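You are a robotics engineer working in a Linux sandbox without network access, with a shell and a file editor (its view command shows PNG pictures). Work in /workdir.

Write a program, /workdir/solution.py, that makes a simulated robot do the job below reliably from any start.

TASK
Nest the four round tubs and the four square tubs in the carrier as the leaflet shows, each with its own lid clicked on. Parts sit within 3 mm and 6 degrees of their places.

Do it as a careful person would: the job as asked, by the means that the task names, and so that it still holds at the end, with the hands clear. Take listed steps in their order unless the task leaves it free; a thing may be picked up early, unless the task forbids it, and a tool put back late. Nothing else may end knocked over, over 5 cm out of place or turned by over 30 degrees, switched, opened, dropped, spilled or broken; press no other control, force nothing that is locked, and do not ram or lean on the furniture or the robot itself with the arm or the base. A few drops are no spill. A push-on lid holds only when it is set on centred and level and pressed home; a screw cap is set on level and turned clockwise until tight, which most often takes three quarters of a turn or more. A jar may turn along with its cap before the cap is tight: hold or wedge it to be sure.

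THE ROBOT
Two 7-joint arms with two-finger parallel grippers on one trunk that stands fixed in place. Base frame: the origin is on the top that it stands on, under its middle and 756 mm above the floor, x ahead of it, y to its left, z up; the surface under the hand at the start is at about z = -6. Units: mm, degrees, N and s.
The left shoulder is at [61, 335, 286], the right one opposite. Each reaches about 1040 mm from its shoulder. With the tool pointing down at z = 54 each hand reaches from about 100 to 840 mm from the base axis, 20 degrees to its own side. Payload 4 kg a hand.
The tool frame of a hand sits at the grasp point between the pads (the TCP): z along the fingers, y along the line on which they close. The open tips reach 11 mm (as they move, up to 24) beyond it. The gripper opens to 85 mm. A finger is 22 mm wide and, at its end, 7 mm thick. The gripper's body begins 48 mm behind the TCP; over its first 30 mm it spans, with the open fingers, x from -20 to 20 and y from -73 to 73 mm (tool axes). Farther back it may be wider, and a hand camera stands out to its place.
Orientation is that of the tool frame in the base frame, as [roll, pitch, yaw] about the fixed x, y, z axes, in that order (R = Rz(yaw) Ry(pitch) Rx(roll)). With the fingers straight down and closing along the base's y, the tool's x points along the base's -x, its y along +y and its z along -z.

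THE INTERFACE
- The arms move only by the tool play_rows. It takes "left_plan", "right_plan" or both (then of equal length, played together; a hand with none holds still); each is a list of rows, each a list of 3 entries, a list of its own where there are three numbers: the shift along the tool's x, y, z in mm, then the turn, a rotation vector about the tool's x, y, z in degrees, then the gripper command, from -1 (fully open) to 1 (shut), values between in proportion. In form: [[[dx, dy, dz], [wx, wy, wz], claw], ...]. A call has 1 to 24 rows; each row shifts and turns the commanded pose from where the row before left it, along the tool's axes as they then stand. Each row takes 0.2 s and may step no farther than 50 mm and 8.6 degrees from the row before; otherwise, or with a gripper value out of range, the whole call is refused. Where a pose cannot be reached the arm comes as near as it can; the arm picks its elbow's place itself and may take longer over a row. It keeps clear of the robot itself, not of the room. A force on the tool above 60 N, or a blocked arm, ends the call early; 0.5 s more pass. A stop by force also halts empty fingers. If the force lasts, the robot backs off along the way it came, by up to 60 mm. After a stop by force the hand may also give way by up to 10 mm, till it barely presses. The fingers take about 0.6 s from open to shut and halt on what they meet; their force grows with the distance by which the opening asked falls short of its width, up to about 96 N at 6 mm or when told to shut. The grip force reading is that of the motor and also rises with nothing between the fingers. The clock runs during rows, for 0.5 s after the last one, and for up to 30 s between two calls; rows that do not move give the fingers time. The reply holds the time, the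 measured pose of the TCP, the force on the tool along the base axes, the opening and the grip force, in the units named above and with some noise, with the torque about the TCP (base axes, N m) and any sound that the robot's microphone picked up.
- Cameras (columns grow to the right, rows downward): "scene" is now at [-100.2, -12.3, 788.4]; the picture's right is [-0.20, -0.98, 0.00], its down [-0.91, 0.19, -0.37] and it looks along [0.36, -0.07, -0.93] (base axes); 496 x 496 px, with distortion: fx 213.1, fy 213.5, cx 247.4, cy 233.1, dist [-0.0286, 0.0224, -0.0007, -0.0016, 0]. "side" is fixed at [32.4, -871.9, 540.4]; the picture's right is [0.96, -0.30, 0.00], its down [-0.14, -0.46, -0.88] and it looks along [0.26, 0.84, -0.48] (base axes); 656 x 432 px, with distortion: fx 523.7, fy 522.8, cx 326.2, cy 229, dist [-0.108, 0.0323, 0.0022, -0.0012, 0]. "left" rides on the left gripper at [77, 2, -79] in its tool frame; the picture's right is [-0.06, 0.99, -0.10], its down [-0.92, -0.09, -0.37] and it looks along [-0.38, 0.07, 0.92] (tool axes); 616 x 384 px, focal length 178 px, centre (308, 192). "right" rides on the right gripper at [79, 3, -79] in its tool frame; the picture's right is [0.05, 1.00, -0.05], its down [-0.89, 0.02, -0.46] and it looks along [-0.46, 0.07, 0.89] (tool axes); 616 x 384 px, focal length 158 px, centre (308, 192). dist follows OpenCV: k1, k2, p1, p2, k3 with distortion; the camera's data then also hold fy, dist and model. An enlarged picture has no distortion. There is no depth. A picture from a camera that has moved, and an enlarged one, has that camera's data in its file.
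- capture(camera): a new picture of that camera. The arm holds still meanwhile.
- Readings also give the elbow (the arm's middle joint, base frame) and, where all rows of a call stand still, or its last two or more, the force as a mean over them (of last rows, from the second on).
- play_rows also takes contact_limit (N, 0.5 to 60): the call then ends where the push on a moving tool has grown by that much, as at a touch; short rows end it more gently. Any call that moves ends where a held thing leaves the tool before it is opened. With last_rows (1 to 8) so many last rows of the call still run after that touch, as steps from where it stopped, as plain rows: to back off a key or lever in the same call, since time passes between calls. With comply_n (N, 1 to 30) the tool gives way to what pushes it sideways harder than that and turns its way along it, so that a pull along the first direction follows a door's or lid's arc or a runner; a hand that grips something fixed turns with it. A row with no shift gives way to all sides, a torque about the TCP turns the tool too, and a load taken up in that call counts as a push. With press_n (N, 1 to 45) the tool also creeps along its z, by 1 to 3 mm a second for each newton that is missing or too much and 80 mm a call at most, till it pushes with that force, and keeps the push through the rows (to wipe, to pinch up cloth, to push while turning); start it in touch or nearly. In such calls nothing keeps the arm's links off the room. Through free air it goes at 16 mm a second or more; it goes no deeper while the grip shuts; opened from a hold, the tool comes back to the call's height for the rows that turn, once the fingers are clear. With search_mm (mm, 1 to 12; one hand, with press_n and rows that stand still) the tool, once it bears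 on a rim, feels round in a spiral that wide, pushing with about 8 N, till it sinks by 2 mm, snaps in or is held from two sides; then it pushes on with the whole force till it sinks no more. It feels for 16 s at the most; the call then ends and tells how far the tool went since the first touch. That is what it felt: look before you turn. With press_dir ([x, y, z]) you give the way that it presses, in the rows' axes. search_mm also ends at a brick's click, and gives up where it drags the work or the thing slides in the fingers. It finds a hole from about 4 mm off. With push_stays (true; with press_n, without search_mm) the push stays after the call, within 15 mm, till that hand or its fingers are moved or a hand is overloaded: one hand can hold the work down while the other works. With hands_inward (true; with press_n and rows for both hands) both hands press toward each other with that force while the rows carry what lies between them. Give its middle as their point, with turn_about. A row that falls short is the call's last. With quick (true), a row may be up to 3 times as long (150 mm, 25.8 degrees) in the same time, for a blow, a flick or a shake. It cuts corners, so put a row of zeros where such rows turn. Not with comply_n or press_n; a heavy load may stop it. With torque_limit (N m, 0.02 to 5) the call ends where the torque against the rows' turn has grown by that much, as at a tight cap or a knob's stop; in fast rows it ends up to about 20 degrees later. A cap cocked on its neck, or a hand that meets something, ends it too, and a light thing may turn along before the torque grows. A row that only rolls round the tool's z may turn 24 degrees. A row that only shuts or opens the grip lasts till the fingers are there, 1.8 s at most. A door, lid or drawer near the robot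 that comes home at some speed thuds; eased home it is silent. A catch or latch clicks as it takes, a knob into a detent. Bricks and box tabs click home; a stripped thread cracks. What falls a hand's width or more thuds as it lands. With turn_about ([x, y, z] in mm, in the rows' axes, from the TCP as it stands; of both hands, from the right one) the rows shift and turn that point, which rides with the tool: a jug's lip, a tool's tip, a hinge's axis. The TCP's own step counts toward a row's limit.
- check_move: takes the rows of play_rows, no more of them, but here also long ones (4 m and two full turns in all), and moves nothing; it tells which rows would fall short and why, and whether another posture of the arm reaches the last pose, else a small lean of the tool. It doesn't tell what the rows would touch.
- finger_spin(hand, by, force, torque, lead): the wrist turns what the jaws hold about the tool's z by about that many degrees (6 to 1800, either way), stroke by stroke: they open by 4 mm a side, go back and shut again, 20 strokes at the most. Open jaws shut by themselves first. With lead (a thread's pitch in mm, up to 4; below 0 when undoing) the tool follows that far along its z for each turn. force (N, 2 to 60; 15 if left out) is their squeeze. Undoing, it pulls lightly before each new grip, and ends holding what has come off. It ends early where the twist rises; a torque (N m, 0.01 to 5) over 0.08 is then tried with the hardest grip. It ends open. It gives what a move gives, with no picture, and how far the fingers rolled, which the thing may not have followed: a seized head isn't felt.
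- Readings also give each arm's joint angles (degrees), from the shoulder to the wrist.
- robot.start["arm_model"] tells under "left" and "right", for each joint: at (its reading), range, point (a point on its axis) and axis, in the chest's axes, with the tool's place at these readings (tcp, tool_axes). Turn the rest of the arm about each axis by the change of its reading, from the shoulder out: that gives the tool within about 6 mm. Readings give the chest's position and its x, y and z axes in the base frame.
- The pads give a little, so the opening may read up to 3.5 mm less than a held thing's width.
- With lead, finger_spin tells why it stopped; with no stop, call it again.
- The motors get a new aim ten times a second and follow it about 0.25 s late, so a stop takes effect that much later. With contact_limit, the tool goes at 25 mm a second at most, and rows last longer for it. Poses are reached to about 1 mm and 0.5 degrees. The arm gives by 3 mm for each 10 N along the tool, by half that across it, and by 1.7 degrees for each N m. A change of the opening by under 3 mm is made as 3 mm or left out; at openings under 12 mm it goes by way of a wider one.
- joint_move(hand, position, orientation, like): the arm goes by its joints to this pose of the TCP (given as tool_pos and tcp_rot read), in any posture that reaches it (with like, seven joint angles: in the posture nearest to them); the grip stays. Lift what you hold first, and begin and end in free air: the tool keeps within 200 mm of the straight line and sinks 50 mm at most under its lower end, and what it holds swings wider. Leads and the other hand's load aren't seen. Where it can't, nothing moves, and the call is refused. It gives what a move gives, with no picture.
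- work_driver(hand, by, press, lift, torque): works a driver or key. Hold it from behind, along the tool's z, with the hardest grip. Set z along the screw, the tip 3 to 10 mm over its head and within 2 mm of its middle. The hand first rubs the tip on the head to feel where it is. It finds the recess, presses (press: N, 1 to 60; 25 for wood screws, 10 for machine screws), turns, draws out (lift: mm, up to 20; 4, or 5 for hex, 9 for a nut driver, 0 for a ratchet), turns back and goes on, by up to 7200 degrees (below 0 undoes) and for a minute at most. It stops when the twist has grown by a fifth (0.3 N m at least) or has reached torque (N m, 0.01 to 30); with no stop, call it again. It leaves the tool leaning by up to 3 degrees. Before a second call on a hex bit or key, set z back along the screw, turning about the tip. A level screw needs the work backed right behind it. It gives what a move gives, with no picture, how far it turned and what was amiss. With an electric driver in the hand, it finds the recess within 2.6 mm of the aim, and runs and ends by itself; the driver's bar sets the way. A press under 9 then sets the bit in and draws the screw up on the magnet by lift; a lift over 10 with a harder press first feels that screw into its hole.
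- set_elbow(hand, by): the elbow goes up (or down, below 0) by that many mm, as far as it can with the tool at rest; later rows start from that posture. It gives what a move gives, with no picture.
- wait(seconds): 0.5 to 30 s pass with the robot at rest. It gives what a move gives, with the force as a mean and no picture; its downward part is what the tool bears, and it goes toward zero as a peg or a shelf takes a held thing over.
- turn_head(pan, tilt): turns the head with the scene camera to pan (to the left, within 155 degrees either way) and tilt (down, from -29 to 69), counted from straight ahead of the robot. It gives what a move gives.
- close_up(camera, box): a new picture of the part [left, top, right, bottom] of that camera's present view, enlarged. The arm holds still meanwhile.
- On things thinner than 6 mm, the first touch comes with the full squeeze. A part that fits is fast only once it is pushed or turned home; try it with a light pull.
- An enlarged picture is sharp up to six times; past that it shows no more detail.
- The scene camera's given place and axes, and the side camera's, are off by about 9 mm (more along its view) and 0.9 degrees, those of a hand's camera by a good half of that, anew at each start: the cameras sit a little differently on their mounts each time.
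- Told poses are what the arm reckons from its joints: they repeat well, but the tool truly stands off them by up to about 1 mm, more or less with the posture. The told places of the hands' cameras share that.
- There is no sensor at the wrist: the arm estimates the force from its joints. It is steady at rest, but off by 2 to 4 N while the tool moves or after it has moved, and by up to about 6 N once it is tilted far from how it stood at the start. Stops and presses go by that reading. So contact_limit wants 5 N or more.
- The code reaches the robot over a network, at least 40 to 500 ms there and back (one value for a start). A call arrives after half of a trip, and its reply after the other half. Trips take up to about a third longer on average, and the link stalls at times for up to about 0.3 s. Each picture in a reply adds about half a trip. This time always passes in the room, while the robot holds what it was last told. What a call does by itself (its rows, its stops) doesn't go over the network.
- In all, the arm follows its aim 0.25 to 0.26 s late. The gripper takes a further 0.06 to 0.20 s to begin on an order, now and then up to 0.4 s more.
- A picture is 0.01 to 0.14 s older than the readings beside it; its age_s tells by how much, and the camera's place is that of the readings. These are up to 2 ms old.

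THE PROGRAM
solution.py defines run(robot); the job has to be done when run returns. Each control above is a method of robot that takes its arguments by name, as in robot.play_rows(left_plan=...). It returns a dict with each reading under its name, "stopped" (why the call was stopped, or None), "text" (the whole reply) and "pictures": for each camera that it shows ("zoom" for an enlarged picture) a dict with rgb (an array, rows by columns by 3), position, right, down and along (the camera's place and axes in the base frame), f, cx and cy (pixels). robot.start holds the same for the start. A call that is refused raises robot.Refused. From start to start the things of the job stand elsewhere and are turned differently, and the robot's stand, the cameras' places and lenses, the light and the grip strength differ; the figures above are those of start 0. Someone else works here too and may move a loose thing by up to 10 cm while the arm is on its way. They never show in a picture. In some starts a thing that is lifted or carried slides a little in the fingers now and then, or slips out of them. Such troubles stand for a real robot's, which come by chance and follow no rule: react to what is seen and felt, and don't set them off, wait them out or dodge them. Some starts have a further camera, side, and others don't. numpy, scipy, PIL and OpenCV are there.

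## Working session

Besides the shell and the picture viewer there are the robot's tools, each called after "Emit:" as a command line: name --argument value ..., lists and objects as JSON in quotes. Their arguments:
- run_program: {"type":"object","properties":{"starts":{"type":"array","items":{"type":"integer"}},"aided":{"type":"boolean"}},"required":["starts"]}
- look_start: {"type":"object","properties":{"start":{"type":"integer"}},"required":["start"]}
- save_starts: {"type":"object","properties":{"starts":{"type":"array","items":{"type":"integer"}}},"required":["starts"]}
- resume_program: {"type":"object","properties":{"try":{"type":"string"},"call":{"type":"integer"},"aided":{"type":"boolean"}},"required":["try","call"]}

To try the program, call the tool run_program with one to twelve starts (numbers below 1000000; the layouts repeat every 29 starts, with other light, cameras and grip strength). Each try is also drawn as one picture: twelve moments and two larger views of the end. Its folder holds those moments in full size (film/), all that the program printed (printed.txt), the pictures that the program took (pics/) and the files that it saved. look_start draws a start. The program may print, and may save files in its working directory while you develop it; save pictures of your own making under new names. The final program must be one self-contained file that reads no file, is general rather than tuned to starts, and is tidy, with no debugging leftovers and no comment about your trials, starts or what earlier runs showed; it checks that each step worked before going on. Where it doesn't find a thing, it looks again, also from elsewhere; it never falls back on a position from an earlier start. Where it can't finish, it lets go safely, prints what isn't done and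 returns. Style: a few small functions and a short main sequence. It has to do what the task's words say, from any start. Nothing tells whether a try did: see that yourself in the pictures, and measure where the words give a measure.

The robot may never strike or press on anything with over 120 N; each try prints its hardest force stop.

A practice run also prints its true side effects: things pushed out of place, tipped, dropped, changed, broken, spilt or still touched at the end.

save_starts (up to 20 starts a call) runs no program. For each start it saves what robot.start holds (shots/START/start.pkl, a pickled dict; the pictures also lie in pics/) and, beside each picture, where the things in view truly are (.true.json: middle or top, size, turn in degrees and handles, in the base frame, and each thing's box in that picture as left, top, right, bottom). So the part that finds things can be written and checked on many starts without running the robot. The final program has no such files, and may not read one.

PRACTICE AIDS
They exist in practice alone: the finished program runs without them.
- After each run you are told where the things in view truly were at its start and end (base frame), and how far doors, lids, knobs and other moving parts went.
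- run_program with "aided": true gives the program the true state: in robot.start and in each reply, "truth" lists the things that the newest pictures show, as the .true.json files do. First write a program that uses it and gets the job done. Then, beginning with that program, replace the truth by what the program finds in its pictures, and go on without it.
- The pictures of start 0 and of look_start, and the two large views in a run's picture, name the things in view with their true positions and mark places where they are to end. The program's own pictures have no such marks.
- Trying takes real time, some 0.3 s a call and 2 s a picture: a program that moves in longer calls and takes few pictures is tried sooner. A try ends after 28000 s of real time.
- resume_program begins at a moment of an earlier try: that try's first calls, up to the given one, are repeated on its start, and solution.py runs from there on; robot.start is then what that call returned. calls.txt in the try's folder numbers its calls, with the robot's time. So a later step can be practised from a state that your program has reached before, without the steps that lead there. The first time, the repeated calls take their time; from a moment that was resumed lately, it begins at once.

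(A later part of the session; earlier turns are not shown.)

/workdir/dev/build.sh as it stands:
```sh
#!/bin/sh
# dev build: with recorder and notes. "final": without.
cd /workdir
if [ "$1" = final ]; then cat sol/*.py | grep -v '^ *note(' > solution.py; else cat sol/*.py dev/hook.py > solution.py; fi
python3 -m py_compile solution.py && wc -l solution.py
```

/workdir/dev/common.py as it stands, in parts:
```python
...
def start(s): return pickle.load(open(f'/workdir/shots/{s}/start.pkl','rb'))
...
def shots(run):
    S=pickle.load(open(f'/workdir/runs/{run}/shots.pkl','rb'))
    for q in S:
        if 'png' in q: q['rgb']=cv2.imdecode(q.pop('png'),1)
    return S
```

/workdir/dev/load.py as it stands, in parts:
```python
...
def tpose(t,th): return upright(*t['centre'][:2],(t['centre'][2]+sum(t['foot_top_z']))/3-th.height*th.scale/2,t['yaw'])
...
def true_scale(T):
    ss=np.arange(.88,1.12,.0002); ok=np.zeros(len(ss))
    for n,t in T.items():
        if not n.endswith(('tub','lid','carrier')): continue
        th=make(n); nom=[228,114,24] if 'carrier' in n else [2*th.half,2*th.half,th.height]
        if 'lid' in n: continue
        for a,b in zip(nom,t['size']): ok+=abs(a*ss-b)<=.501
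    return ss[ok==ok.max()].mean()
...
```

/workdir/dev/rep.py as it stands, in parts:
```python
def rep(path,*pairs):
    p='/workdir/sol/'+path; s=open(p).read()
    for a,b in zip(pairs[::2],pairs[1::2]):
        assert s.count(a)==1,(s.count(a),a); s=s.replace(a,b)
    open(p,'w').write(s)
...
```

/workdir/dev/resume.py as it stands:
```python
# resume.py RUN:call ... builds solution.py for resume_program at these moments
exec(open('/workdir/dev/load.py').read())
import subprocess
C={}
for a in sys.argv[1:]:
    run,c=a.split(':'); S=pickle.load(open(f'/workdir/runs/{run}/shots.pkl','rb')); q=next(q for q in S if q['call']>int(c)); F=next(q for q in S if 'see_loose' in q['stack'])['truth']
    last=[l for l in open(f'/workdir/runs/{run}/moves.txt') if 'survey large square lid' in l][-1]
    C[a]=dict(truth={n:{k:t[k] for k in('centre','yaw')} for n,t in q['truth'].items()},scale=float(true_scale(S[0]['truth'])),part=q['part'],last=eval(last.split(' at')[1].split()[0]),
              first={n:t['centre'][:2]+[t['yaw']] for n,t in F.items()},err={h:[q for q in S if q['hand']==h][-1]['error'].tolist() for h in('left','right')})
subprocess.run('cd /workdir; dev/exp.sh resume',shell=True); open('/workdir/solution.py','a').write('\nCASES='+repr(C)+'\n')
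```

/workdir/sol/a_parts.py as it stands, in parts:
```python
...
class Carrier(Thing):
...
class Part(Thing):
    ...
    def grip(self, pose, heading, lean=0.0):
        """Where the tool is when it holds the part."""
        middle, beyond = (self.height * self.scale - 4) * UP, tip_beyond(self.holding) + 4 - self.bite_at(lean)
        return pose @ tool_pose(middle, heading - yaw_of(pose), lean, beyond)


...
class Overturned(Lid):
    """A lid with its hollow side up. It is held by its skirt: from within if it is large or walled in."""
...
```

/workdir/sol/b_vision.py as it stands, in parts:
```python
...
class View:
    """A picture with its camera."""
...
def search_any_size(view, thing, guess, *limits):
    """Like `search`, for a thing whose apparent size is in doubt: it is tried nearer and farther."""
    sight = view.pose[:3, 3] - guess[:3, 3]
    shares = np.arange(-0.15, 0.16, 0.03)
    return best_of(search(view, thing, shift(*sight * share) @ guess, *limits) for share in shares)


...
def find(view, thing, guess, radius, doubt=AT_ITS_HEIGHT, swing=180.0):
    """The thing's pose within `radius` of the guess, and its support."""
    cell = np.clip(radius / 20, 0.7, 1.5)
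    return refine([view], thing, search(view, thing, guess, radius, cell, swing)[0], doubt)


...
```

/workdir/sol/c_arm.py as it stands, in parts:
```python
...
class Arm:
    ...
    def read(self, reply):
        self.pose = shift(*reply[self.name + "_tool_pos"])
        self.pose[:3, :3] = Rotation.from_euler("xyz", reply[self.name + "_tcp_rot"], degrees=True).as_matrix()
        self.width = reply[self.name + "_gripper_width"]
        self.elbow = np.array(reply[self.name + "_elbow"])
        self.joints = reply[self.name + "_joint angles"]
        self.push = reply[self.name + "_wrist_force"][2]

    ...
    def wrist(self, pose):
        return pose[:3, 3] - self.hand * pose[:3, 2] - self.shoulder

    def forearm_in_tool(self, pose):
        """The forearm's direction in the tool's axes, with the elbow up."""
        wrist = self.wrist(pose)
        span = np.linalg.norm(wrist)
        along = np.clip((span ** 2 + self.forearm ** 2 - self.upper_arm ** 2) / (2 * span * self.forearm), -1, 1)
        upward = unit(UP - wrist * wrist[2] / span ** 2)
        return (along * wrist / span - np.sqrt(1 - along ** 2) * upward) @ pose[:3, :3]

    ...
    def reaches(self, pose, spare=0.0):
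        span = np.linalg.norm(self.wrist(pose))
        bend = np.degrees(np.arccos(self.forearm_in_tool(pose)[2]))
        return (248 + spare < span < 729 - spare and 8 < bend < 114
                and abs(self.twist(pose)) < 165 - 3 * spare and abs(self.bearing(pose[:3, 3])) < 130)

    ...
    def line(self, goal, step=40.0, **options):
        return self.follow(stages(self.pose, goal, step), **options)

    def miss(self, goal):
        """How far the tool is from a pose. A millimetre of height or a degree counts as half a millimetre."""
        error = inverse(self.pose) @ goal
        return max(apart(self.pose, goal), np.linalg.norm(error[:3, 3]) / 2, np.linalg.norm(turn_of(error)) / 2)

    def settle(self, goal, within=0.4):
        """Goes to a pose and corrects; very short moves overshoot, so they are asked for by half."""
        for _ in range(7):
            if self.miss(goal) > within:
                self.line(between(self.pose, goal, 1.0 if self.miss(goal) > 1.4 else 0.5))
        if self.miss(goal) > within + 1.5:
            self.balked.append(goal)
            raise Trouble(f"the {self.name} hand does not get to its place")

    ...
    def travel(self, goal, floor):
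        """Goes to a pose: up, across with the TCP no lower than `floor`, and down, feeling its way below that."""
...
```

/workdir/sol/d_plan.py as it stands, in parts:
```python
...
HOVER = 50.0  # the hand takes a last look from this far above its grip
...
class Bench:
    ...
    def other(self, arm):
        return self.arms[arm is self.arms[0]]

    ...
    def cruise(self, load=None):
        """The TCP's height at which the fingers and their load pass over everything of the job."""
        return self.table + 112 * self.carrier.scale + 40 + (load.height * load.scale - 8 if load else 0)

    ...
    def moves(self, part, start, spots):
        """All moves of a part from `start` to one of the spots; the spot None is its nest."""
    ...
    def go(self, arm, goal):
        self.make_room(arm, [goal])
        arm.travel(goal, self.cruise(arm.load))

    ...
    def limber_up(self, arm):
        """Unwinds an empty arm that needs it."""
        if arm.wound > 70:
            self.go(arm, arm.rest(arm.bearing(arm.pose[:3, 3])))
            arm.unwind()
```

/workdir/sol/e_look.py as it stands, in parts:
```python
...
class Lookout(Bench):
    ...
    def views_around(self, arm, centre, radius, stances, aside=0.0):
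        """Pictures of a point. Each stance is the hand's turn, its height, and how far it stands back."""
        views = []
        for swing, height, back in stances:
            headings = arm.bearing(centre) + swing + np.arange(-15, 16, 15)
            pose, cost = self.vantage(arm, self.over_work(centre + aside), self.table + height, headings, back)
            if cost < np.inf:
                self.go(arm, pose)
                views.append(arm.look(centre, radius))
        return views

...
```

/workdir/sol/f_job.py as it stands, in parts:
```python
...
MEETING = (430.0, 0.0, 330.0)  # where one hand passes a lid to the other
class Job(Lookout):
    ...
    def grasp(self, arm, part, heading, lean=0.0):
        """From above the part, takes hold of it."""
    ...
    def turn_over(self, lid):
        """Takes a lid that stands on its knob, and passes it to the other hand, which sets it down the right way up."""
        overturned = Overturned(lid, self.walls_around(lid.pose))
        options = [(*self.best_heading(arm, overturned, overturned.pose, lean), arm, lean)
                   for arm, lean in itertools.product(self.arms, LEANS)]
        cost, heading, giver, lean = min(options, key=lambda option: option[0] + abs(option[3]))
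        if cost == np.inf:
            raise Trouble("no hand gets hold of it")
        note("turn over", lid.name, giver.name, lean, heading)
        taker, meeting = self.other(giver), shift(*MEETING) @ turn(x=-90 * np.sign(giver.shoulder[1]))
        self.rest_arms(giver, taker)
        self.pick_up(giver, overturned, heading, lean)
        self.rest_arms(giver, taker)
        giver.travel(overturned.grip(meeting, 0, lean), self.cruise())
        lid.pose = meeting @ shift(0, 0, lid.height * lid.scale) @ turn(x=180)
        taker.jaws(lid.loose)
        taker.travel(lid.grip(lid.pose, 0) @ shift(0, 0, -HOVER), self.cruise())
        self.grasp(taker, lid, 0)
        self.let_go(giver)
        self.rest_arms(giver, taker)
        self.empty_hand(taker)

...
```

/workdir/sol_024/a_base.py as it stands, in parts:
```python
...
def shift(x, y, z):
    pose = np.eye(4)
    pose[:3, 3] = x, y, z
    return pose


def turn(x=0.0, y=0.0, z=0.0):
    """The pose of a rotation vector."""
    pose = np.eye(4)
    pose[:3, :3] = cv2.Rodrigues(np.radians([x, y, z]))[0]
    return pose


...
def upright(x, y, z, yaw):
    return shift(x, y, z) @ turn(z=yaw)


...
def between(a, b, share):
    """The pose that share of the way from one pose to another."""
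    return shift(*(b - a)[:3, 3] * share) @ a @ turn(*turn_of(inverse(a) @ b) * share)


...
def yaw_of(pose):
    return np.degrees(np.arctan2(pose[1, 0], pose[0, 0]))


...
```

```bash
cd /workdir; python3 - <<'E'
import pickle,glob
s=pickle.load(open(sorted(glob.glob('/workdir/shots/*/start.pkl'))[0],'rb'))
for k,v in s['arm_model']['right'].items(): print(k,v)
E
```

```text
at [-26.86, 29.9, -64.63, 80.47, 26.83, 86.1, 143.58]
range [[-175.0, 175.0], [-126.0, 126.0], [-175.0, 175.0], [2.0, 145.0], [-175.0, 175.0], [-117.0, 117.0], [-175.0, 175.0]]
point [[60.0, -330.0, -128.3], [57.6, -334.8, 0.0], [148.3, -387.9, 182.4], [238.6, -430.6, 367.6], [402.8, -302.4, 356.5], [487.7, -239.6, 349.4], [487.7, -239.3, 182.0]]
axis [[0.0, 0.0, 1.0], [0.4518, 0.8921, 0.0], [-0.4448, 0.2252, -0.8669], [-0.5052, 0.7361, 0.4505], [-0.803, -0.5922, 0.0671], [-0.5935, 0.8048, 0.0002], [-0.0007, -0.0007, 1.0]]
slides [False, False, False, False, False, False, False]
tcp [487.8, -239.2, 39.9]
tool_axes [[-1.0, 0.0003, -0.0007], [0.0003, 1.0, 0.0007], [0.0007, 0.0007, -1.0]]
```

```bash
cd /workdir && grep -h 'out of reach' runs/02[34]_*/moves.txt | wc -l; for d in runs/02[34]_*; do grep 'out of reach' $d/moves.txt | sed "s|^|$(basename $d) |" | awk '{printf "%s %s %s %s %s ",$1,$2,$4,$5,$6; i=index($0,"arm can:"); print substr($0,i+8,130)}'; done | head -40
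```

```text
9
023_start39 501 l travel<go<look_down<overviews<seek<take_stock<<lam [236.3,48.4,262.9]  row 3 (row 3: the arm would meet the other arm; short by 36.0 mm and 5.0 degrees)']
023_start39 502 l line<settle<travel<go<look_down<overviews<seek<tak [236.1,48.4,262.9]  row 1 (row 1: the arm would meet the other arm; short by 39.0 mm and 5.0 degrees)']
023_start39 503 l line<settle<travel<go<look_down<overviews<seek<tak [236.1,48.4,262.9]  row 1 (row 1: the arm would meet the other arm; short by 40.0 mm and 5.0 degrees)']
023_start39 504 l line<settle<travel<go<look_down<overviews<seek<tak [236.1,48.4,262.9]  row 1 (row 1: the arm would meet the other arm; short by 40.0 mm and 5.0 degrees)']
023_start39 505 l line<settle<travel<go<look_down<overviews<seek<tak [236.1,48.4,262.9]  row 1 (row 1: the arm would meet the other arm; short by 40.0 mm and 5.0 degrees)']
023_start39 506 l line<settle<travel<go<look_down<overviews<seek<tak [236.1,48.4,262.9]  row 1 (row 1: the arm would meet the other arm; short by 40.0 mm and 5.0 degrees)']
023_start39 507 l line<settle<travel<go<look_down<overviews<seek<tak [236.1,48.4,262.9]  row 1 (row 1: the arm would meet the other arm; short by 40.0 mm and 5.0 degrees)']
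023_start39 508 l line<settle<travel<go<look_down<overviews<seek<tak [236.1,48.4,262.9]  row 1 (row 1: the arm would meet the other arm; short by 40.0 mm and 5.0 degrees)']
023_start39 509 l line<rise<travel<make_room<go<look_down<seek_carri [236,48.4,298.6]  row 2 (row 2: the arm would meet the other arm; short by 10.0 mm and 0.0 degrees)']
```

```bash
cd /workdir && grep -v '^#' runs/023_start39/moves.txt | awk '($1>=486 && $1<=502)||($1>=509 && $1<=514)' | cut -c1-190
```

```text
486 700.7 r travel<go<look_down<overviews<seek<take_stock<<lam [176.3,-157.3,263.1] [-180,-0.4,-47.7] F[1.2,-0.5,-1.2] w0.0 ez699 q -98/11/-154/124/6/66/-107 ([268,-151,19.0],35,0) 
488 704.9 r travel<go<look_down<overviews<seek<take_stock<<lam [344.6,-214.6,262.5] [-179.6,0.2,22.3] F[-1.4,0.9,0.4] w0.0 ez701 q -103/-9/-114/111/-9/66/16 ([268,-151,19.0],35,0) 
490 707.5 r travel<go<look_down<overviews<seek<take_stock<<lam [339.9,-385.7,264.2] [179.8,-0.1,-11.2] F[0.6,1,-0.4] w0.0 ez703 q -118/-6/-98/114/-7/66/12 ([268,-151,19.0],35,0) 
492 710.1 r travel<go<look_down<overviews<seek<take_stock<<lam [349.8,-545.3,264.2] [-179.8,-0.1,-36.5] F[0.9,1.1,-1.1] w0.0 ez662 q -164/-26/-101/102/-27/74/33 ([268,-151,19.0],35,0) 
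494 712.7 r travel<go<look_down<overviews<seek<take_stock<<lam [184.1,-530.8,264.5] [-180,0.1,-58.5] F[2.4,-1.5,1.2] w0.0 ez685 q -140/-18/-62/120/-16/70/27 ([268,-151,19.0],35,0) 
496 716.1 r travel<go<look_down<overviews<seek<take_stock<<lam [260,-351.8,264.0] [-179.8,-0.2,-113.4] F[0.2,-3.2,-0.8] w0.0 ez501 q -129/-59/-41/124/-35/104/-18 ([268,-151,19.0],35,0) 
498 722.5 l travel<go<look_down<overviews<seek<take_stock<<lam [188.6,50.5,329.7] [-179.9,-0.2,-65.1] F[0.7,1,0.1] w0.0 ez691 q -39/-15/-84/101/-15/81/22 ([268,-151,19.0],35,0) 
499 723.6 l line<settle<travel<go<look_down<overviews<seek<tak [188.8,50.9,262.6] [-180,0.1,-65.6] F[0.8,1,1.3] w0.0 ez684 q -49/-18/-93/110/-19/70/28 ([268,-151,19.0],35,0) 
501 725.6 l travel<go<look_down<overviews<seek<take_stock<<lam [236.3,48.4,262.9] [-179.9,0.1,-59.6] F[0.1,-0.1,0.3] w0.0 ez674 q -63/-22/-98/107/-22/72/32 ([268,-151,19.0],35,0) ['left hand
502 726.5 l line<settle<travel<go<look_down<overviews<seek<tak [236.1,48.4,262.9] [-179.9,0.1,-59.7] F[0.1,-0.1,0.2] w0.0 ez675 q -63/-22/-98/107/-22/71/32 ([268,-151,19.0],35,0) ['left hand
509 733.1 l line<rise<travel<make_room<go<look_down<seek_carri [236,48.4,298.6] [-179.9,0,-59.6] F[1.2,-0.4,-0.3] w0.0 ez680 q -60/-20/-95/102/-20/77/29 ([268,-151,19.0],35,0) ['left hand ou
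510 736.1 l travel<make_room<go<look_down<seek_carrier<take_st [318.9,330.9,328.8] [179.8,0.1,0.3] F[-0.4,0.6,0.0] w0.0 ez700 q -62/-10/-50/107/-8/79/13 ([268,-151,19.0],35,0) 
511 739.8 l unwind<make_room<go<look_down<seek_carrier<take_st [318.9,331,329.2] [179.8,-0.2,0.2] F[-0.6,-0.1,1.4] w0.0 ez704 q -2/-7/-1/109/-0/78/1 ([268,-151,19.0],35,0) 
512 745.2 r travel<go<look_down<seek_carrier<take_stock<<lambd [256,-225.9,264.5] [-179.7,0.1,22.3] F[1.6,-0.5,-3.0] w0.0 ez606 q -76/-40/-55/122/-32/85/54 ([268,-151,19.0],35,0) 
513 746.4 r travel<go<look_down<seek_carrier<take_stock<<lambd [256,-219.7,264.5] [-179.7,0.1,29.3] F[-0.9,-0.2,0.5] w0.0 ez614 q -74/-38/-56/121/-31/84/58 ([268,-151,19.0],35,0) 
```

```bash
cd /workdir && PYTHONPATH=dev python3 - <<'E'
from rep import *
rep('c_arm.py','''            if self.miss(goal) > within:
                self.line(between(self.pose, goal, 1.0 if self.miss(goal) > 1.4 else 0.5))
''','''            miss = self.miss(goal)
            if miss <= within or "out of reach" in self.line(between(self.pose, goal, 1 if miss > 1.4 else 0.5))["text"]:
                break
''')
rep('e_look.py','''        if arm:
            self.go(arm, pose)
''','''        if arm:
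            self.limber_up(arm)
            self.go(arm, pose)
''')
rep('f_job.py','''        taker, meeting = self.other(giver), shift(*MEETING) @ turn(x=-90 * np.sign(giver.shoulder[1]))
''','''        taker = self.other(giver)
        meeting = shift(*MEETING) @ turn(x=-90 * np.sign(giver.shoulder[1])) @ turn(y=lean / 2)
''')
E
cat > /tmp/t.py <<'E'
exec(open('/workdir/dev/load.py').read())
import pickle,glob
s=pickle.load(open('/workdir/shots/0/start.pkl','rb'))
class R:
    start=s
    def capture(self,camera): return s
job=Job(R())
lid=job.parts[12]; lid.pose=np.eye(4)
for giver in job.arms:
  for lean in (0,32,-32):
    o=Overturned(lid,False); taker=job.other(giver)
    meeting = shift(*MEETING) @ turn(x=-90 * np.sign(giver.shoulder[1])) @ turn(y=lean / 2)
    g=o.grip(meeting,yaw_of(meeting),lean); lp=meeting@shift(0,0,21)@turn(x=180); t=lid.grip(lp,yaw_of(lp))
    for a,p in ((giver,g),(taker,t),(taker,t@shift(0,0,-50))):
        print(a.name,lean,np.round(Rotation.from_matrix(p[:3,:3]).as_euler('xyz',degrees=True)),np.round(a.wrist(p)+a.shoulder),round(np.linalg.norm(a.wrist(p))),a.reaches(p),round(np.degrees(np.arccos(a.forearm_in_tool(p)[2]))))
E
python3 /tmp/t.py
```

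```text
left 0 [90.  0.  0.] [430. 341. 330.] 373 True 91
right 0 [-90.   0.   0.] [ 430. -327.  330.] 373 True 90
right 0 [-90.   0.   0.] [ 430. -377.  330.] 376 True 93
left 32 [90.  0. 16.] [346. 327. 330.] 289 True 87
right 32 [-90.   0. -16.] [ 340. -314.  330.] 284 True 87
right 32 [-90.   0. -16.] [ 326. -362.  330.] 272 True 89
left -32 [ 90.   0. -16.] [514. 327. 330.] 456 True 98
right -32 [-90.   0.  16.] [ 520. -314.  330.] 462 True 98
right -32 [-90.   0.  16.] [ 534. -362.  330.] 477 True 101
right 0 [-90.   0.   0.] [ 430. -341.  330.] 373 True 91
left 0 [90.  0.  0.] [430. 327. 330.] 373 True 90
left 0 [90.  0.  0.] [430. 377. 330.] 376 True 93
right 32 [-90.   0. -16.] [ 346. -327.  330.] 289 True 87
left 32 [90.  0. 16.] [340. 314. 330.] 284 True 87
left 32 [90.  0. 16.] [326. 362. 330.] 272 True 89
right -32 [-90.   0.  16.] [ 514. -327.  330.] 456 True 98
left -32 [ 90.   0. -16.] [520. 314. 330.] 462 True 98
left -32 [ 90.   0. -16.] [534. 362. 330.] 477 True 101
```

```bash
cd /workdir && PYTHONPATH=dev python3 - <<'E'
from rep import *
rep('f_job.py','''        giver.travel(overturned.grip(meeting, 0, lean), self.cruise())
''','''        giver.travel(overturned.grip(meeting, yaw_of(meeting), lean), self.cruise())
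''','''        taker.travel(lid.grip(lid.pose, 0) @ shift(0, 0, -HOVER), self.cruise())
        self.grasp(taker, lid, 0)
''','''        taker.travel(lid.grip(lid.pose, yaw_of(meeting)) @ shift(0, 0, -HOVER), self.cruise())
        self.grasp(taker, lid, yaw_of(meeting))
''')
E
python3 dev/resume.py 024_start40:664 022_start12:993 022_start9:570
```

```text
built resume
```

Emit:
resume_program --try "024_start40" --call 665 --aided true

```text
start 40: the program ran to its end; ended at 1019 s after 134 calls; force stops 0; side effects: none; picture: runs/027_start40/film.png
truly, at the start (base frame, mm): tub carrier middle [348.0, 14.0, 8.0], turned -90.0 degrees; tiny round tub middle [312.0, 440.0, 30.0], turned 117.0 degrees; small round tub middle [445.0, -173.0, 39.0], turned -76.0 degrees; medium round tub middle [365.0, -175.0, 48.0], turned 140.0 degrees; large round tub middle [243.0, 237.0, 57.0], turned 46.0 degrees; tiny square tub middle [357.0, -374.0, 30.0], turned 102.0 degrees; small square tub middle [418.0, 233.0, 39.0], turned -61.0 degrees; medium square tub middle [330.0, 242.0, 48.0], turned 1.0 degrees; large square tub middle [244.0, -194.0, 57.0], turned -15.0 degrees; tiny round lid middle [440.0, -343.0, 27.0], turned 44.0 degrees; small round lid middle [452.0, -259.0, 27.0], turned 155.0 degrees; medium round lid middle [343.0, 331.0, 27.0], turned 1.0 degrees; large round lid middle [226.0, -323.0, 27.0], turned 156.0 degrees; tiny square lid middle [412.0, 435.0, 27.0], turned -99.0 degrees; small square lid middle [429.0, 334.0, 27.0], turned -122.0 degrees; medium square lid middle [348.0, -292.0, 27.0], turned -173.0 degrees
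truly, at the end (base frame, mm): tub carrier middle [348.0, 14.0, 8.0], turned -90.0 degrees; small round tub middle [348.0, 69.0, 28.0], turned -16.0 degrees; medium round tub middle [349.0, 69.0, 34.0], turned 170.0 degrees; large round tub middle [349.0, 69.0, 41.0], turned 31.0 degrees; tiny square tub middle [348.0, -40.0, 22.0], turned 90.0 degrees; small square tub middle [348.0, -40.0, 28.0], turned -180.0 degrees; medium square tub middle [348.0, -41.0, 34.0], turned -90.0 degrees; large square tub middle [349.0, -41.0, 41.0], turned 0.0 degrees; tiny round lid middle [349.0, 70.0, 38.0], turned 43.0 degrees; small round lid middle [348.0, 69.0, 53.0], turned 169.0 degrees; medium round lid middle [343.0, 331.0, 27.0], turned 1.0 degrees; large round lid middle [226.0, -323.0, 27.0], turned 156.0 degrees; tiny square lid middle [348.0, -40.0, 38.0], turned -90.0 degrees; small square lid middle [348.0, -40.0, 53.0], turned -180.0 degrees; medium square lid middle [348.0, -41.0, 68.0], turned 0.0 degrees; large square lid middle [218.0, 364.0, 27.0], turned -102.0 degrees
medium square lid: resumed
END 1.1 410.0z-57 1.1 262.6z-41 0.6 0.6 1.9 1.9 1.1 424.8z-57a-12 0.6 0.6 0.4 0.4 0.4 0.4
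real 225 cpu 5 pics 21
```

Emit:
resume_program --try "022_start12" --call 994 --aided true

```text
start 12: the program ran to its end; ended at 1604 s after 90 calls; force stops 0; side effects: none; picture: runs/028_start12/film.png
truly, at the start (base frame, mm): tub carrier middle [295.0, 269.0, 7.0], turned -51.0 degrees; tiny round tub middle [136.0, 684.0, 29.0], turned 149.0 degrees; small round tub middle [150.0, 469.0, 38.0], turned 114.0 degrees; medium round tub middle [255.0, 487.0, 48.0], turned -54.0 degrees; large round tub middle [363.0, 502.0, 58.0], turned 6.0 degrees; tiny square tub middle [264.0, 705.0, 29.0], turned 153.0 degrees; small square tub middle [210.0, 22.0, 38.0], turned 122.0 degrees; medium square tub middle [296.0, 26.0, 48.0], turned -80.0 degrees; large square tub middle [411.0, 16.0, 58.0], turned 2.0 degrees; tiny round lid middle [320.0, -184.0, 26.0], turned -71.0 degrees; small round lid middle [130.0, 593.0, 26.0], turned -166.0 degrees; medium round lid middle [292.0, -72.0, 26.0], turned 116.0 degrees; large round lid middle [352.0, 645.0, 26.0], turned -132.0 degrees; tiny square lid middle [193.0, -173.0, 26.0], turned -75.0 degrees; small square lid middle [197.0, -69.0, 26.0], turned 146.0 degrees; medium square lid middle [250.0, 600.0, 26.0], turned -67.0 degrees
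truly, at the end (base frame, mm): tub carrier middle [295.0, 269.0, 7.0], turned -51.0 degrees; tiny round tub middle [260.0, 314.0, 22.0], turned 159.0 degrees; small round tub middle [259.0, 313.0, 29.0], turned 48.0 degrees; medium round tub middle [259.0, 314.0, 36.0], turned -106.0 degrees; large round tub middle [259.0, 314.0, 42.0], turned -61.0 degrees; tiny square tub middle [333.0, 223.0, 22.0], turned 129.0 degrees; small square tub middle [334.0, 223.0, 29.0], turned 129.0 degrees; medium square tub middle [334.0, 223.0, 36.0], turned -51.0 degrees; large square tub middle [334.0, 223.0, 42.0], turned 39.0 degrees; tiny round lid middle [260.0, 314.0, 39.0], turned 11.0 degrees; small round lid middle [259.0, 313.0, 56.0], turned 108.0 degrees; medium round lid middle [259.0, 314.0, 73.0], turned 2.0 degrees; large round lid middle [352.0, 645.0, 26.0], turned -132.0 degrees; tiny square lid middle [333.0, 223.0, 39.0], turned -141.0 degrees; small square lid middle [334.0, 223.0, 56.0], turned -51.0 degrees; medium square lid middle [334.0, 223.0, 73.0], turned -141.0 degrees
medium square lid: resumed
END 1.4 343.3z-63 1.4 1.4 2.2 2.2 2.3 2.3 1.9 1.9 1.9 1.9 1.9 0.9 0.9
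real 143 cpu 6 pics 19
```

```bash
cd /workdir; cp -r sol sol_028; ls runs/028_start12 runs/028_start12/film | head -40; ls runs/028_start12/pics | head -5; dev/build.sh final; awk 'length>120 {print FILENAME": "FNR": "length}' solution.py; grep -n -B3 '^# -----' solution.py | cut -c1-100
```

```text
runs/028_start12:
calls.txt
film
film.png
moves.txt
pics
printed.txt
shots.pkl
solution.py

runs/028_start12/film:
00_0s.png
01_59s.png
02_108s.png
03_159s.png
04_244s.png
05_378s.png
06_580s.png
07_760s.png
08_937s.png
09_1100s.png
10_1357s.png
11_1604s.png
1059_left.json
1059_left.png
1060_right.json
1060_right.png
1062_zoom.json
1564 solution.py
solution.py: 540: 123
solution.py: 688: 121
solution.py: 718: 121
solution.py: 901: 122
30-    """The job can't be finished."""
31-
32-
33:# ---------------------------------------------------------------- poses
--
107-    return upright(*point, heading) @ turn(x=180) @ turn(y=lean) @ shift(0, 0, -beyond)
108-
109-
110:# ---------------------------------------------------------------- the things of the job
--
312-
313-    def is_held_at(self, width):
314-        return width > self.touching - 7
315:# ---------------------------------------------------------------- pictures
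--
561-    return (values * doubt)[:6], np.mean([s.support(carrier.pose) for s in sightings])
562-
563-
564:# ---------------------------------------------------------------- arms
--
805-
806-
807-
808:# ---------------------------------------------------------------- planning
--
995-            self.go(arm, arm.rest(arm.bearing(arm.pose[:3, 3])))
996-            arm.unwind()
997-
998:# ---------------------------------------------------------------- finding things
--
1237-        raise Failure(f"the {part.name} is lost")
1238-
1239-
1240:# ---------------------------------------------------------------- handling things
```

```bash
cd /workdir && cat > dev/lint.py <<'E'
# unused names / locals in solution.py
import ast,collections
src=open('/workdir/solution.py').read(); tree=ast.parse(src)
loads=collections.Counter()
for n in ast.walk(tree):
    if isinstance(n,ast.Name) and isinstance(n.ctx,ast.Load): loads[n.id]+=1
    if isinstance(n,ast.Attribute) and isinstance(n.ctx,ast.Load): loads[n.attr]+=1
defined=set()
for n in ast.walk(tree):
    names=[]
    if isinstance(n,(ast.FunctionDef,ast.ClassDef)): names=[n.name]
    elif isinstance(n,ast.Name) and isinstance(n.ctx,ast.Store): names=[n.id]
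    elif isinstance(n,ast.Attribute) and isinstance(n.ctx,ast.Store): names=[n.attr]
    elif isinstance(n,ast.alias): names=[n.asname or n.name]
    elif isinstance(n,ast.arg): defined.add(n.arg)
    elif isinstance(n,ast.ExceptHandler) and n.name: defined.add(n.name)
    for x in names:
        defined.add(x)
        if not loads[x] and x not in('_','__init__','run'): print('unused',x,getattr(n,'lineno',0))
import builtins
for n in ast.walk(tree):
    if isinstance(n,ast.Name) and n.id not in defined and not hasattr(builtins,n.id): print('undefined',n.id,n.lineno)
    if isinstance(n,ast.FunctionDef):
        l={m.id for m in ast.walk(n) if isinstance(m,ast.Name) and isinstance(m.ctx,ast.Load)}
        for m in ast.walk(n):
            if isinstance(m,ast.Name) and isinstance(m.ctx,ast.Store) and m.id not in l and m.id!='_': print('unused local',n.name,m.id)
            if isinstance(m,ast.arg) and m.arg not in l and m.arg!='self': print('unused arg',n.name,m.arg)
        if n.end_lineno-n.lineno>24: print('long',n.name,n.end_lineno-n.lineno)
E
python3 dev/lint.py
```

```text
unused local search score
unused local search score
unused arg contours eye
unused arg is_held_at width
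unused arg bite_at lean
```

```bash
cd /workdir && cat dev/load.py; grep -h '^# [0-9]* nest large' runs/02[34]_*/moves.txt | awk '{print $6,$8}' | python3 -c "
import sys,numpy as np
d={}
for l in sys.stdin:
    k,v=l.split(); d.setdefault(k,[]).append(float(v))
for k,v in d.items(): print(k,len(v),np.percentile(v,[0,0.5,5,50,95,99.5,100]))
"; grep TROUBLE runs/01[4578]_*/moves.txt runs/02[34]_*/moves.txt | grep -i 'carrier\|not where' | cut -c1-140
```

```text
import sys,glob; sys.path.insert(0,'/workdir/dev')
from common import *
for _f in sorted(glob.glob('/workdir/sol/*.py')): exec(compile(open(_f).read(),_f,'exec'))
np.set_printoptions(precision=2,suppress=True,linewidth=200)
def make(name,scale=1):
    if 'carrier' in name: t=Carrier()
    else:
        a,b,c=name.split(); t=Tub(SIZES.index(a),b=='square'); t=t if c=='tub' else Lid(t)
    t.scale=scale; return t
def tpose(t,th): return upright(*t['centre'][:2],(t['centre'][2]+sum(t['foot_top_z']))/3-th.height*th.scale/2,t['yaw'])
def draw(v,th,pose,sc=1.5,sight=True,gain=1.3):
    im=cv2.resize(np.clip(v.rgb*gain,0,255).astype(np.uint8),None,fx=sc,fy=sc,interpolation=cv2.INTER_CUBIC)
    s=Sighting(v,th,pose,1.5)
    for p,q,w in zip(v.project(apply(pose,s.points*th.scale)),s.pixels,s.weights):
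        if abs(p).max()<5000:
            cv2.circle(im,tuple((p*sc).astype(int)),1 if sc>1 else 0,(255,0,0),-1)
            if w>.1 and sight: cv2.circle(im,tuple((q*sc).astype(int)),0,(0,255,0),-1)
    return im
def geofit(ALL,keys,its=3):
  for it in range(its):
    SS=[Sighting(v,C,C.pose,1.5) for v,C in ALL]
    def f(x):
        G.update(zip(keys,x)); out=[]
        for s in SS:
            s.points=np.concatenate([c.points for c in s.thing.contours_from(s.view,s.thing.pose,120)]); out.append(s.misfit(s.thing.pose,.3))
        return np.concatenate(out)
    r=least_squares(f,[G[k] for k in keys]); f(r.x); print(keys,r.x,np.mean([s.support(s.thing.pose) for s in SS]))
def true_scale(T):
    ss=np.arange(.88,1.12,.0002); ok=np.zeros(len(ss))
    for n,t in T.items():
        if not n.endswith(('tub','lid','carrier')): continue
        th=make(n); nom=[228,114,24] if 'carrier' in n else [2*th.half,2*th.half,th.height]
        if 'lid' in n: continue
        for a,b in zip(nom,t['size']): ok+=abs(a*ss-b)<=.501
    return ss[ok==ok.max()].mean()
def hovers(starts=(0,2,5,6,10,13,24)):
    cal=pickle.load(open('/tmp/cal.pkl','rb')); out=[]
    for st in starts:
        S=shots(f'009_start{st}')[2:]; T=S[0]['truth']; s=true_scale(truth(st)); cy=T['tub carrier']['centre'][1]
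        for i,h in enumerate(('left','right')):
            Q=[q for q in S if q['hand']==h][10:]
            N=[n for n,t in T.items() if 'carrier' not in n and (t['centre'][1]>cy)==(i==0)]
            zs=np.mean([tpose(T[n],make(n,s))[2,3] for n in N])
            for q,n in zip(Q,N):
                th=make(n,s); th.true=th.pose=at_height(tpose(T[n],th),zs); th.st=st; th.h=h; out.append((View(q,cal[st,h][0]),th))
    return out
def shot_at(run,call,_C={}):
    if run not in _C: _C[run]=pickle.load(open(f'/workdir/runs/{run}/shots.pkl','rb'))
    q=dict(min(_C[run],key=lambda q:abs(q['call']-call))); q['rgb']=cv2.imdecode(q['png'],1); q['scale']=true_scale(_C[run][0]['truth']); return q
tub 827 [-1.87   -1.6896 -1.017   0.82    1.927   2.4174  5.64  ]
lid 47 [-0.85   -0.7396 -0.354   0.17    0.854   1.2072  1.29  ]
runs/014_start13/moves.txt:# 43 TROUBLE calibration the carrier is not felt where it was seen
runs/014_start2/moves.txt:# 41 TROUBLE calibration the carrier is not felt where it was seen
runs/014_start2/moves.txt:# 76 TROUBLE calibration the carrier is not where it was
runs/014_start20/moves.txt:# 122 TROUBLE medium round tub it is not where it was
runs/014_start9/moves.txt:# 426 TROUBLE tiny square lid it is not where it was
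runs/015_start2/moves.txt:# 451 TROUBLE tiny round lid it is not where it was
runs/015_start4/moves.txt:# 163 TROUBLE medium round tub it is not where it was
runs/015_start7/moves.txt:# 113 TROUBLE large square tub the nest is not where it was
runs/017_start7/moves.txt:# 136 TROUBLE medium square tub it is not where it was
runs/018_start22/moves.txt:# 137 TROUBLE medium round tub it is not where it was
runs/018_start28/moves.txt:# 594 TROUBLE tiny square lid it is not where it was
runs/018_start39/moves.txt:# 53 TROUBLE calibration the carrier is not where it was
runs/023_start2/moves.txt:# 235 TROUBLE medium round tub it is not where it was
runs/023_start26/moves.txt:# 55 TROUBLE calibration the carrier is not where it was
runs/023_start28/moves.txt:# 445 TROUBLE small round tub it is not where it was
runs/023_start34/moves.txt:# 834 TROUBLE medium round lid it is not where it was
runs/023_start39/moves.txt:# 54 TROUBLE calibration the carrier is not where it was
runs/023_start40/moves.txt:# 54 TROUBLE calibration the carrier is not where it was
runs/023_start42/moves.txt:# 424 TROUBLE tiny round lid it is not where it was
runs/023_start49/moves.txt:# 425 TROUBLE tiny round lid it is not where it was
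runs/024_start26/moves.txt:# 733 TROUBLE medium square lid it is not where it was
runs/024_start81/moves.txt:# 370 TROUBLE small square tub it is not where it was
```

```bash
cd /workdir && cat > /tmp/t.py <<'E'
exec(open('/workdir/dev/load.py').read())
for d in sorted(glob.glob('/workdir/runs/02[34]_*')):
    S=pickle.load(open(d+'/shots.pkl','rb')); out=[]
    for q in [q for q in S if 'find_carrier' in q['stack']][:2]:
        q=dict(q); q['rgb']=cv2.imdecode(q['png'],1); v=View(q); C=Carrier(); t=q['truth']['tub carrier']
        s=[search_any_size(v,C,upright(*t['centre'][:2],-5,t['yaw']+a),40,4.0,10)[1] for a in (0,180)]
        out.append('%.2f/%.2f'%tuple(s))
    q=dict([q for q in S if 'see_carrier' in q['stack']][0]); q['rgb']=cv2.imdecode(q['png'],1); v=View(q,q['error']); C.scale=true_scale(S[0]['truth']); t=q['truth']['tub carrier']; P=tpose(t,C)
    out.append('%.2f/%.2f'%tuple(find(v,C,P@turn(z=a),20,swing=4)[1] for a in (0,180)))
    print(d[-11:],out,[l.split()[5] for l in open(d+'/moves.txt') if ' cal carrier' in l][:4])
E
python3 /tmp/t.py
```

```text
/023_start2 ['0.77/0.62', '0.32/0.27', '0.49/0.40'] ['0.58', '0.51', '0.58', '0.51']
023_start21 ['0.73/0.64', '0.80/0.67', '0.60/0.44'] ['0.57', '0.55', '0.57', '0.55']
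023_start26 ['0.76/0.60', '0.78/0.65', '0.39/0.38'] ['0.59', '0.56', '0.59', '0.56']
023_start28 ['0.79/0.65', '0.06/0.07', '0.56/0.41'] ['0.53', '0.55', '0.53', '0.55']
023_start34 ['0.79/0.67', '0.54/0.48', '0.58/0.40'] ['0.53', '0.56', '0.53', '0.56']
023_start35 ['0.82/0.67', '0.48/0.42', '0.46/0.40'] ['0.57', '0.59', '0.57', '0.59']
023_start39 ['0.72/0.61', '0.75/0.64', '0.50/0.32'] ['0.54', '0.49', '0.54', '0.49']
023_start40 ['0.76/0.62', '0.73/0.61', '0.41/0.35'] ['0.49', '0.56', '0.49', '0.56']
023_start42 ['0.72/0.61', '0.75/0.62', '0.55/0.41'] ['0.54', '0.55', '0.53', '0.55']
023_start49 ['0.78/0.68', '0.57/0.53', '0.52/0.41'] ['0.57', '0.58', '0.57', '0.58']
023_start53 ['0.79/0.66', '0.75/0.65', '0.58/0.40'] ['0.52', '0.58', '0.52', '0.58']
/023_start9 ['0.71/0.58', '0.69/0.58', '0.49/0.34'] ['0.55', '0.54', '0.55', '0.54']
024_start26 ['0.76/0.60', '0.78/0.65', '0.60/0.41'] ['0.59', '0.56', '0.59', '0.56']
024_start39 ['0.72/0.62', '0.75/0.64', '0.49/0.38'] ['0.54', '0.49', '0.54', '0.49']
024_start40 ['0.77/0.63', '0.73/0.61', '0.53/0.41'] ['0.56', '0.57', '0.56', '0.57']
024_start49 ['0.78/0.67', '0.59/0.53', '0.50/0.38'] ['0.57', '0.59', '0.57', '0.58']
024_start58 ['0.76/0.65', '0.78/0.66', '0.54/0.40'] ['0.53', '0.49', '0.53', '0.49']
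024_start62 ['0.80/0.67', '0.67/0.58', '0.52/0.38'] ['0.59', '0.59', '0.59', '0.59']
024_start65 ['0.81/0.70', '0.66/0.59', '0.52/0.39'] ['0.53', '0.55', '0.54', '0.55']
024_start66 ['0.67/0.55', '0.74/0.62', '0.44/0.39'] ['0.52', '0.49', '0.51', '0.49']
024_start73 ['0.77/0.64', '0.67/0.58', '0.48/0.36'] ['0.55', '0.55', '0.55', '0.56']
024_start74 ['0.81/0.69', '0.80/0.70', '0.53/0.37'] ['0.60', '0.62', '0.60', '0.62']
024_start76 ['0.77/0.61', '0.29/0.23', '0.55/0.39'] ['0.53', '0.53', '0.53', '0.53']
024_start81 ['0.76/0.65', '0.78/0.66', '0.41/0.34'] ['0.55', '0.53', '0.55', '0.53']
```

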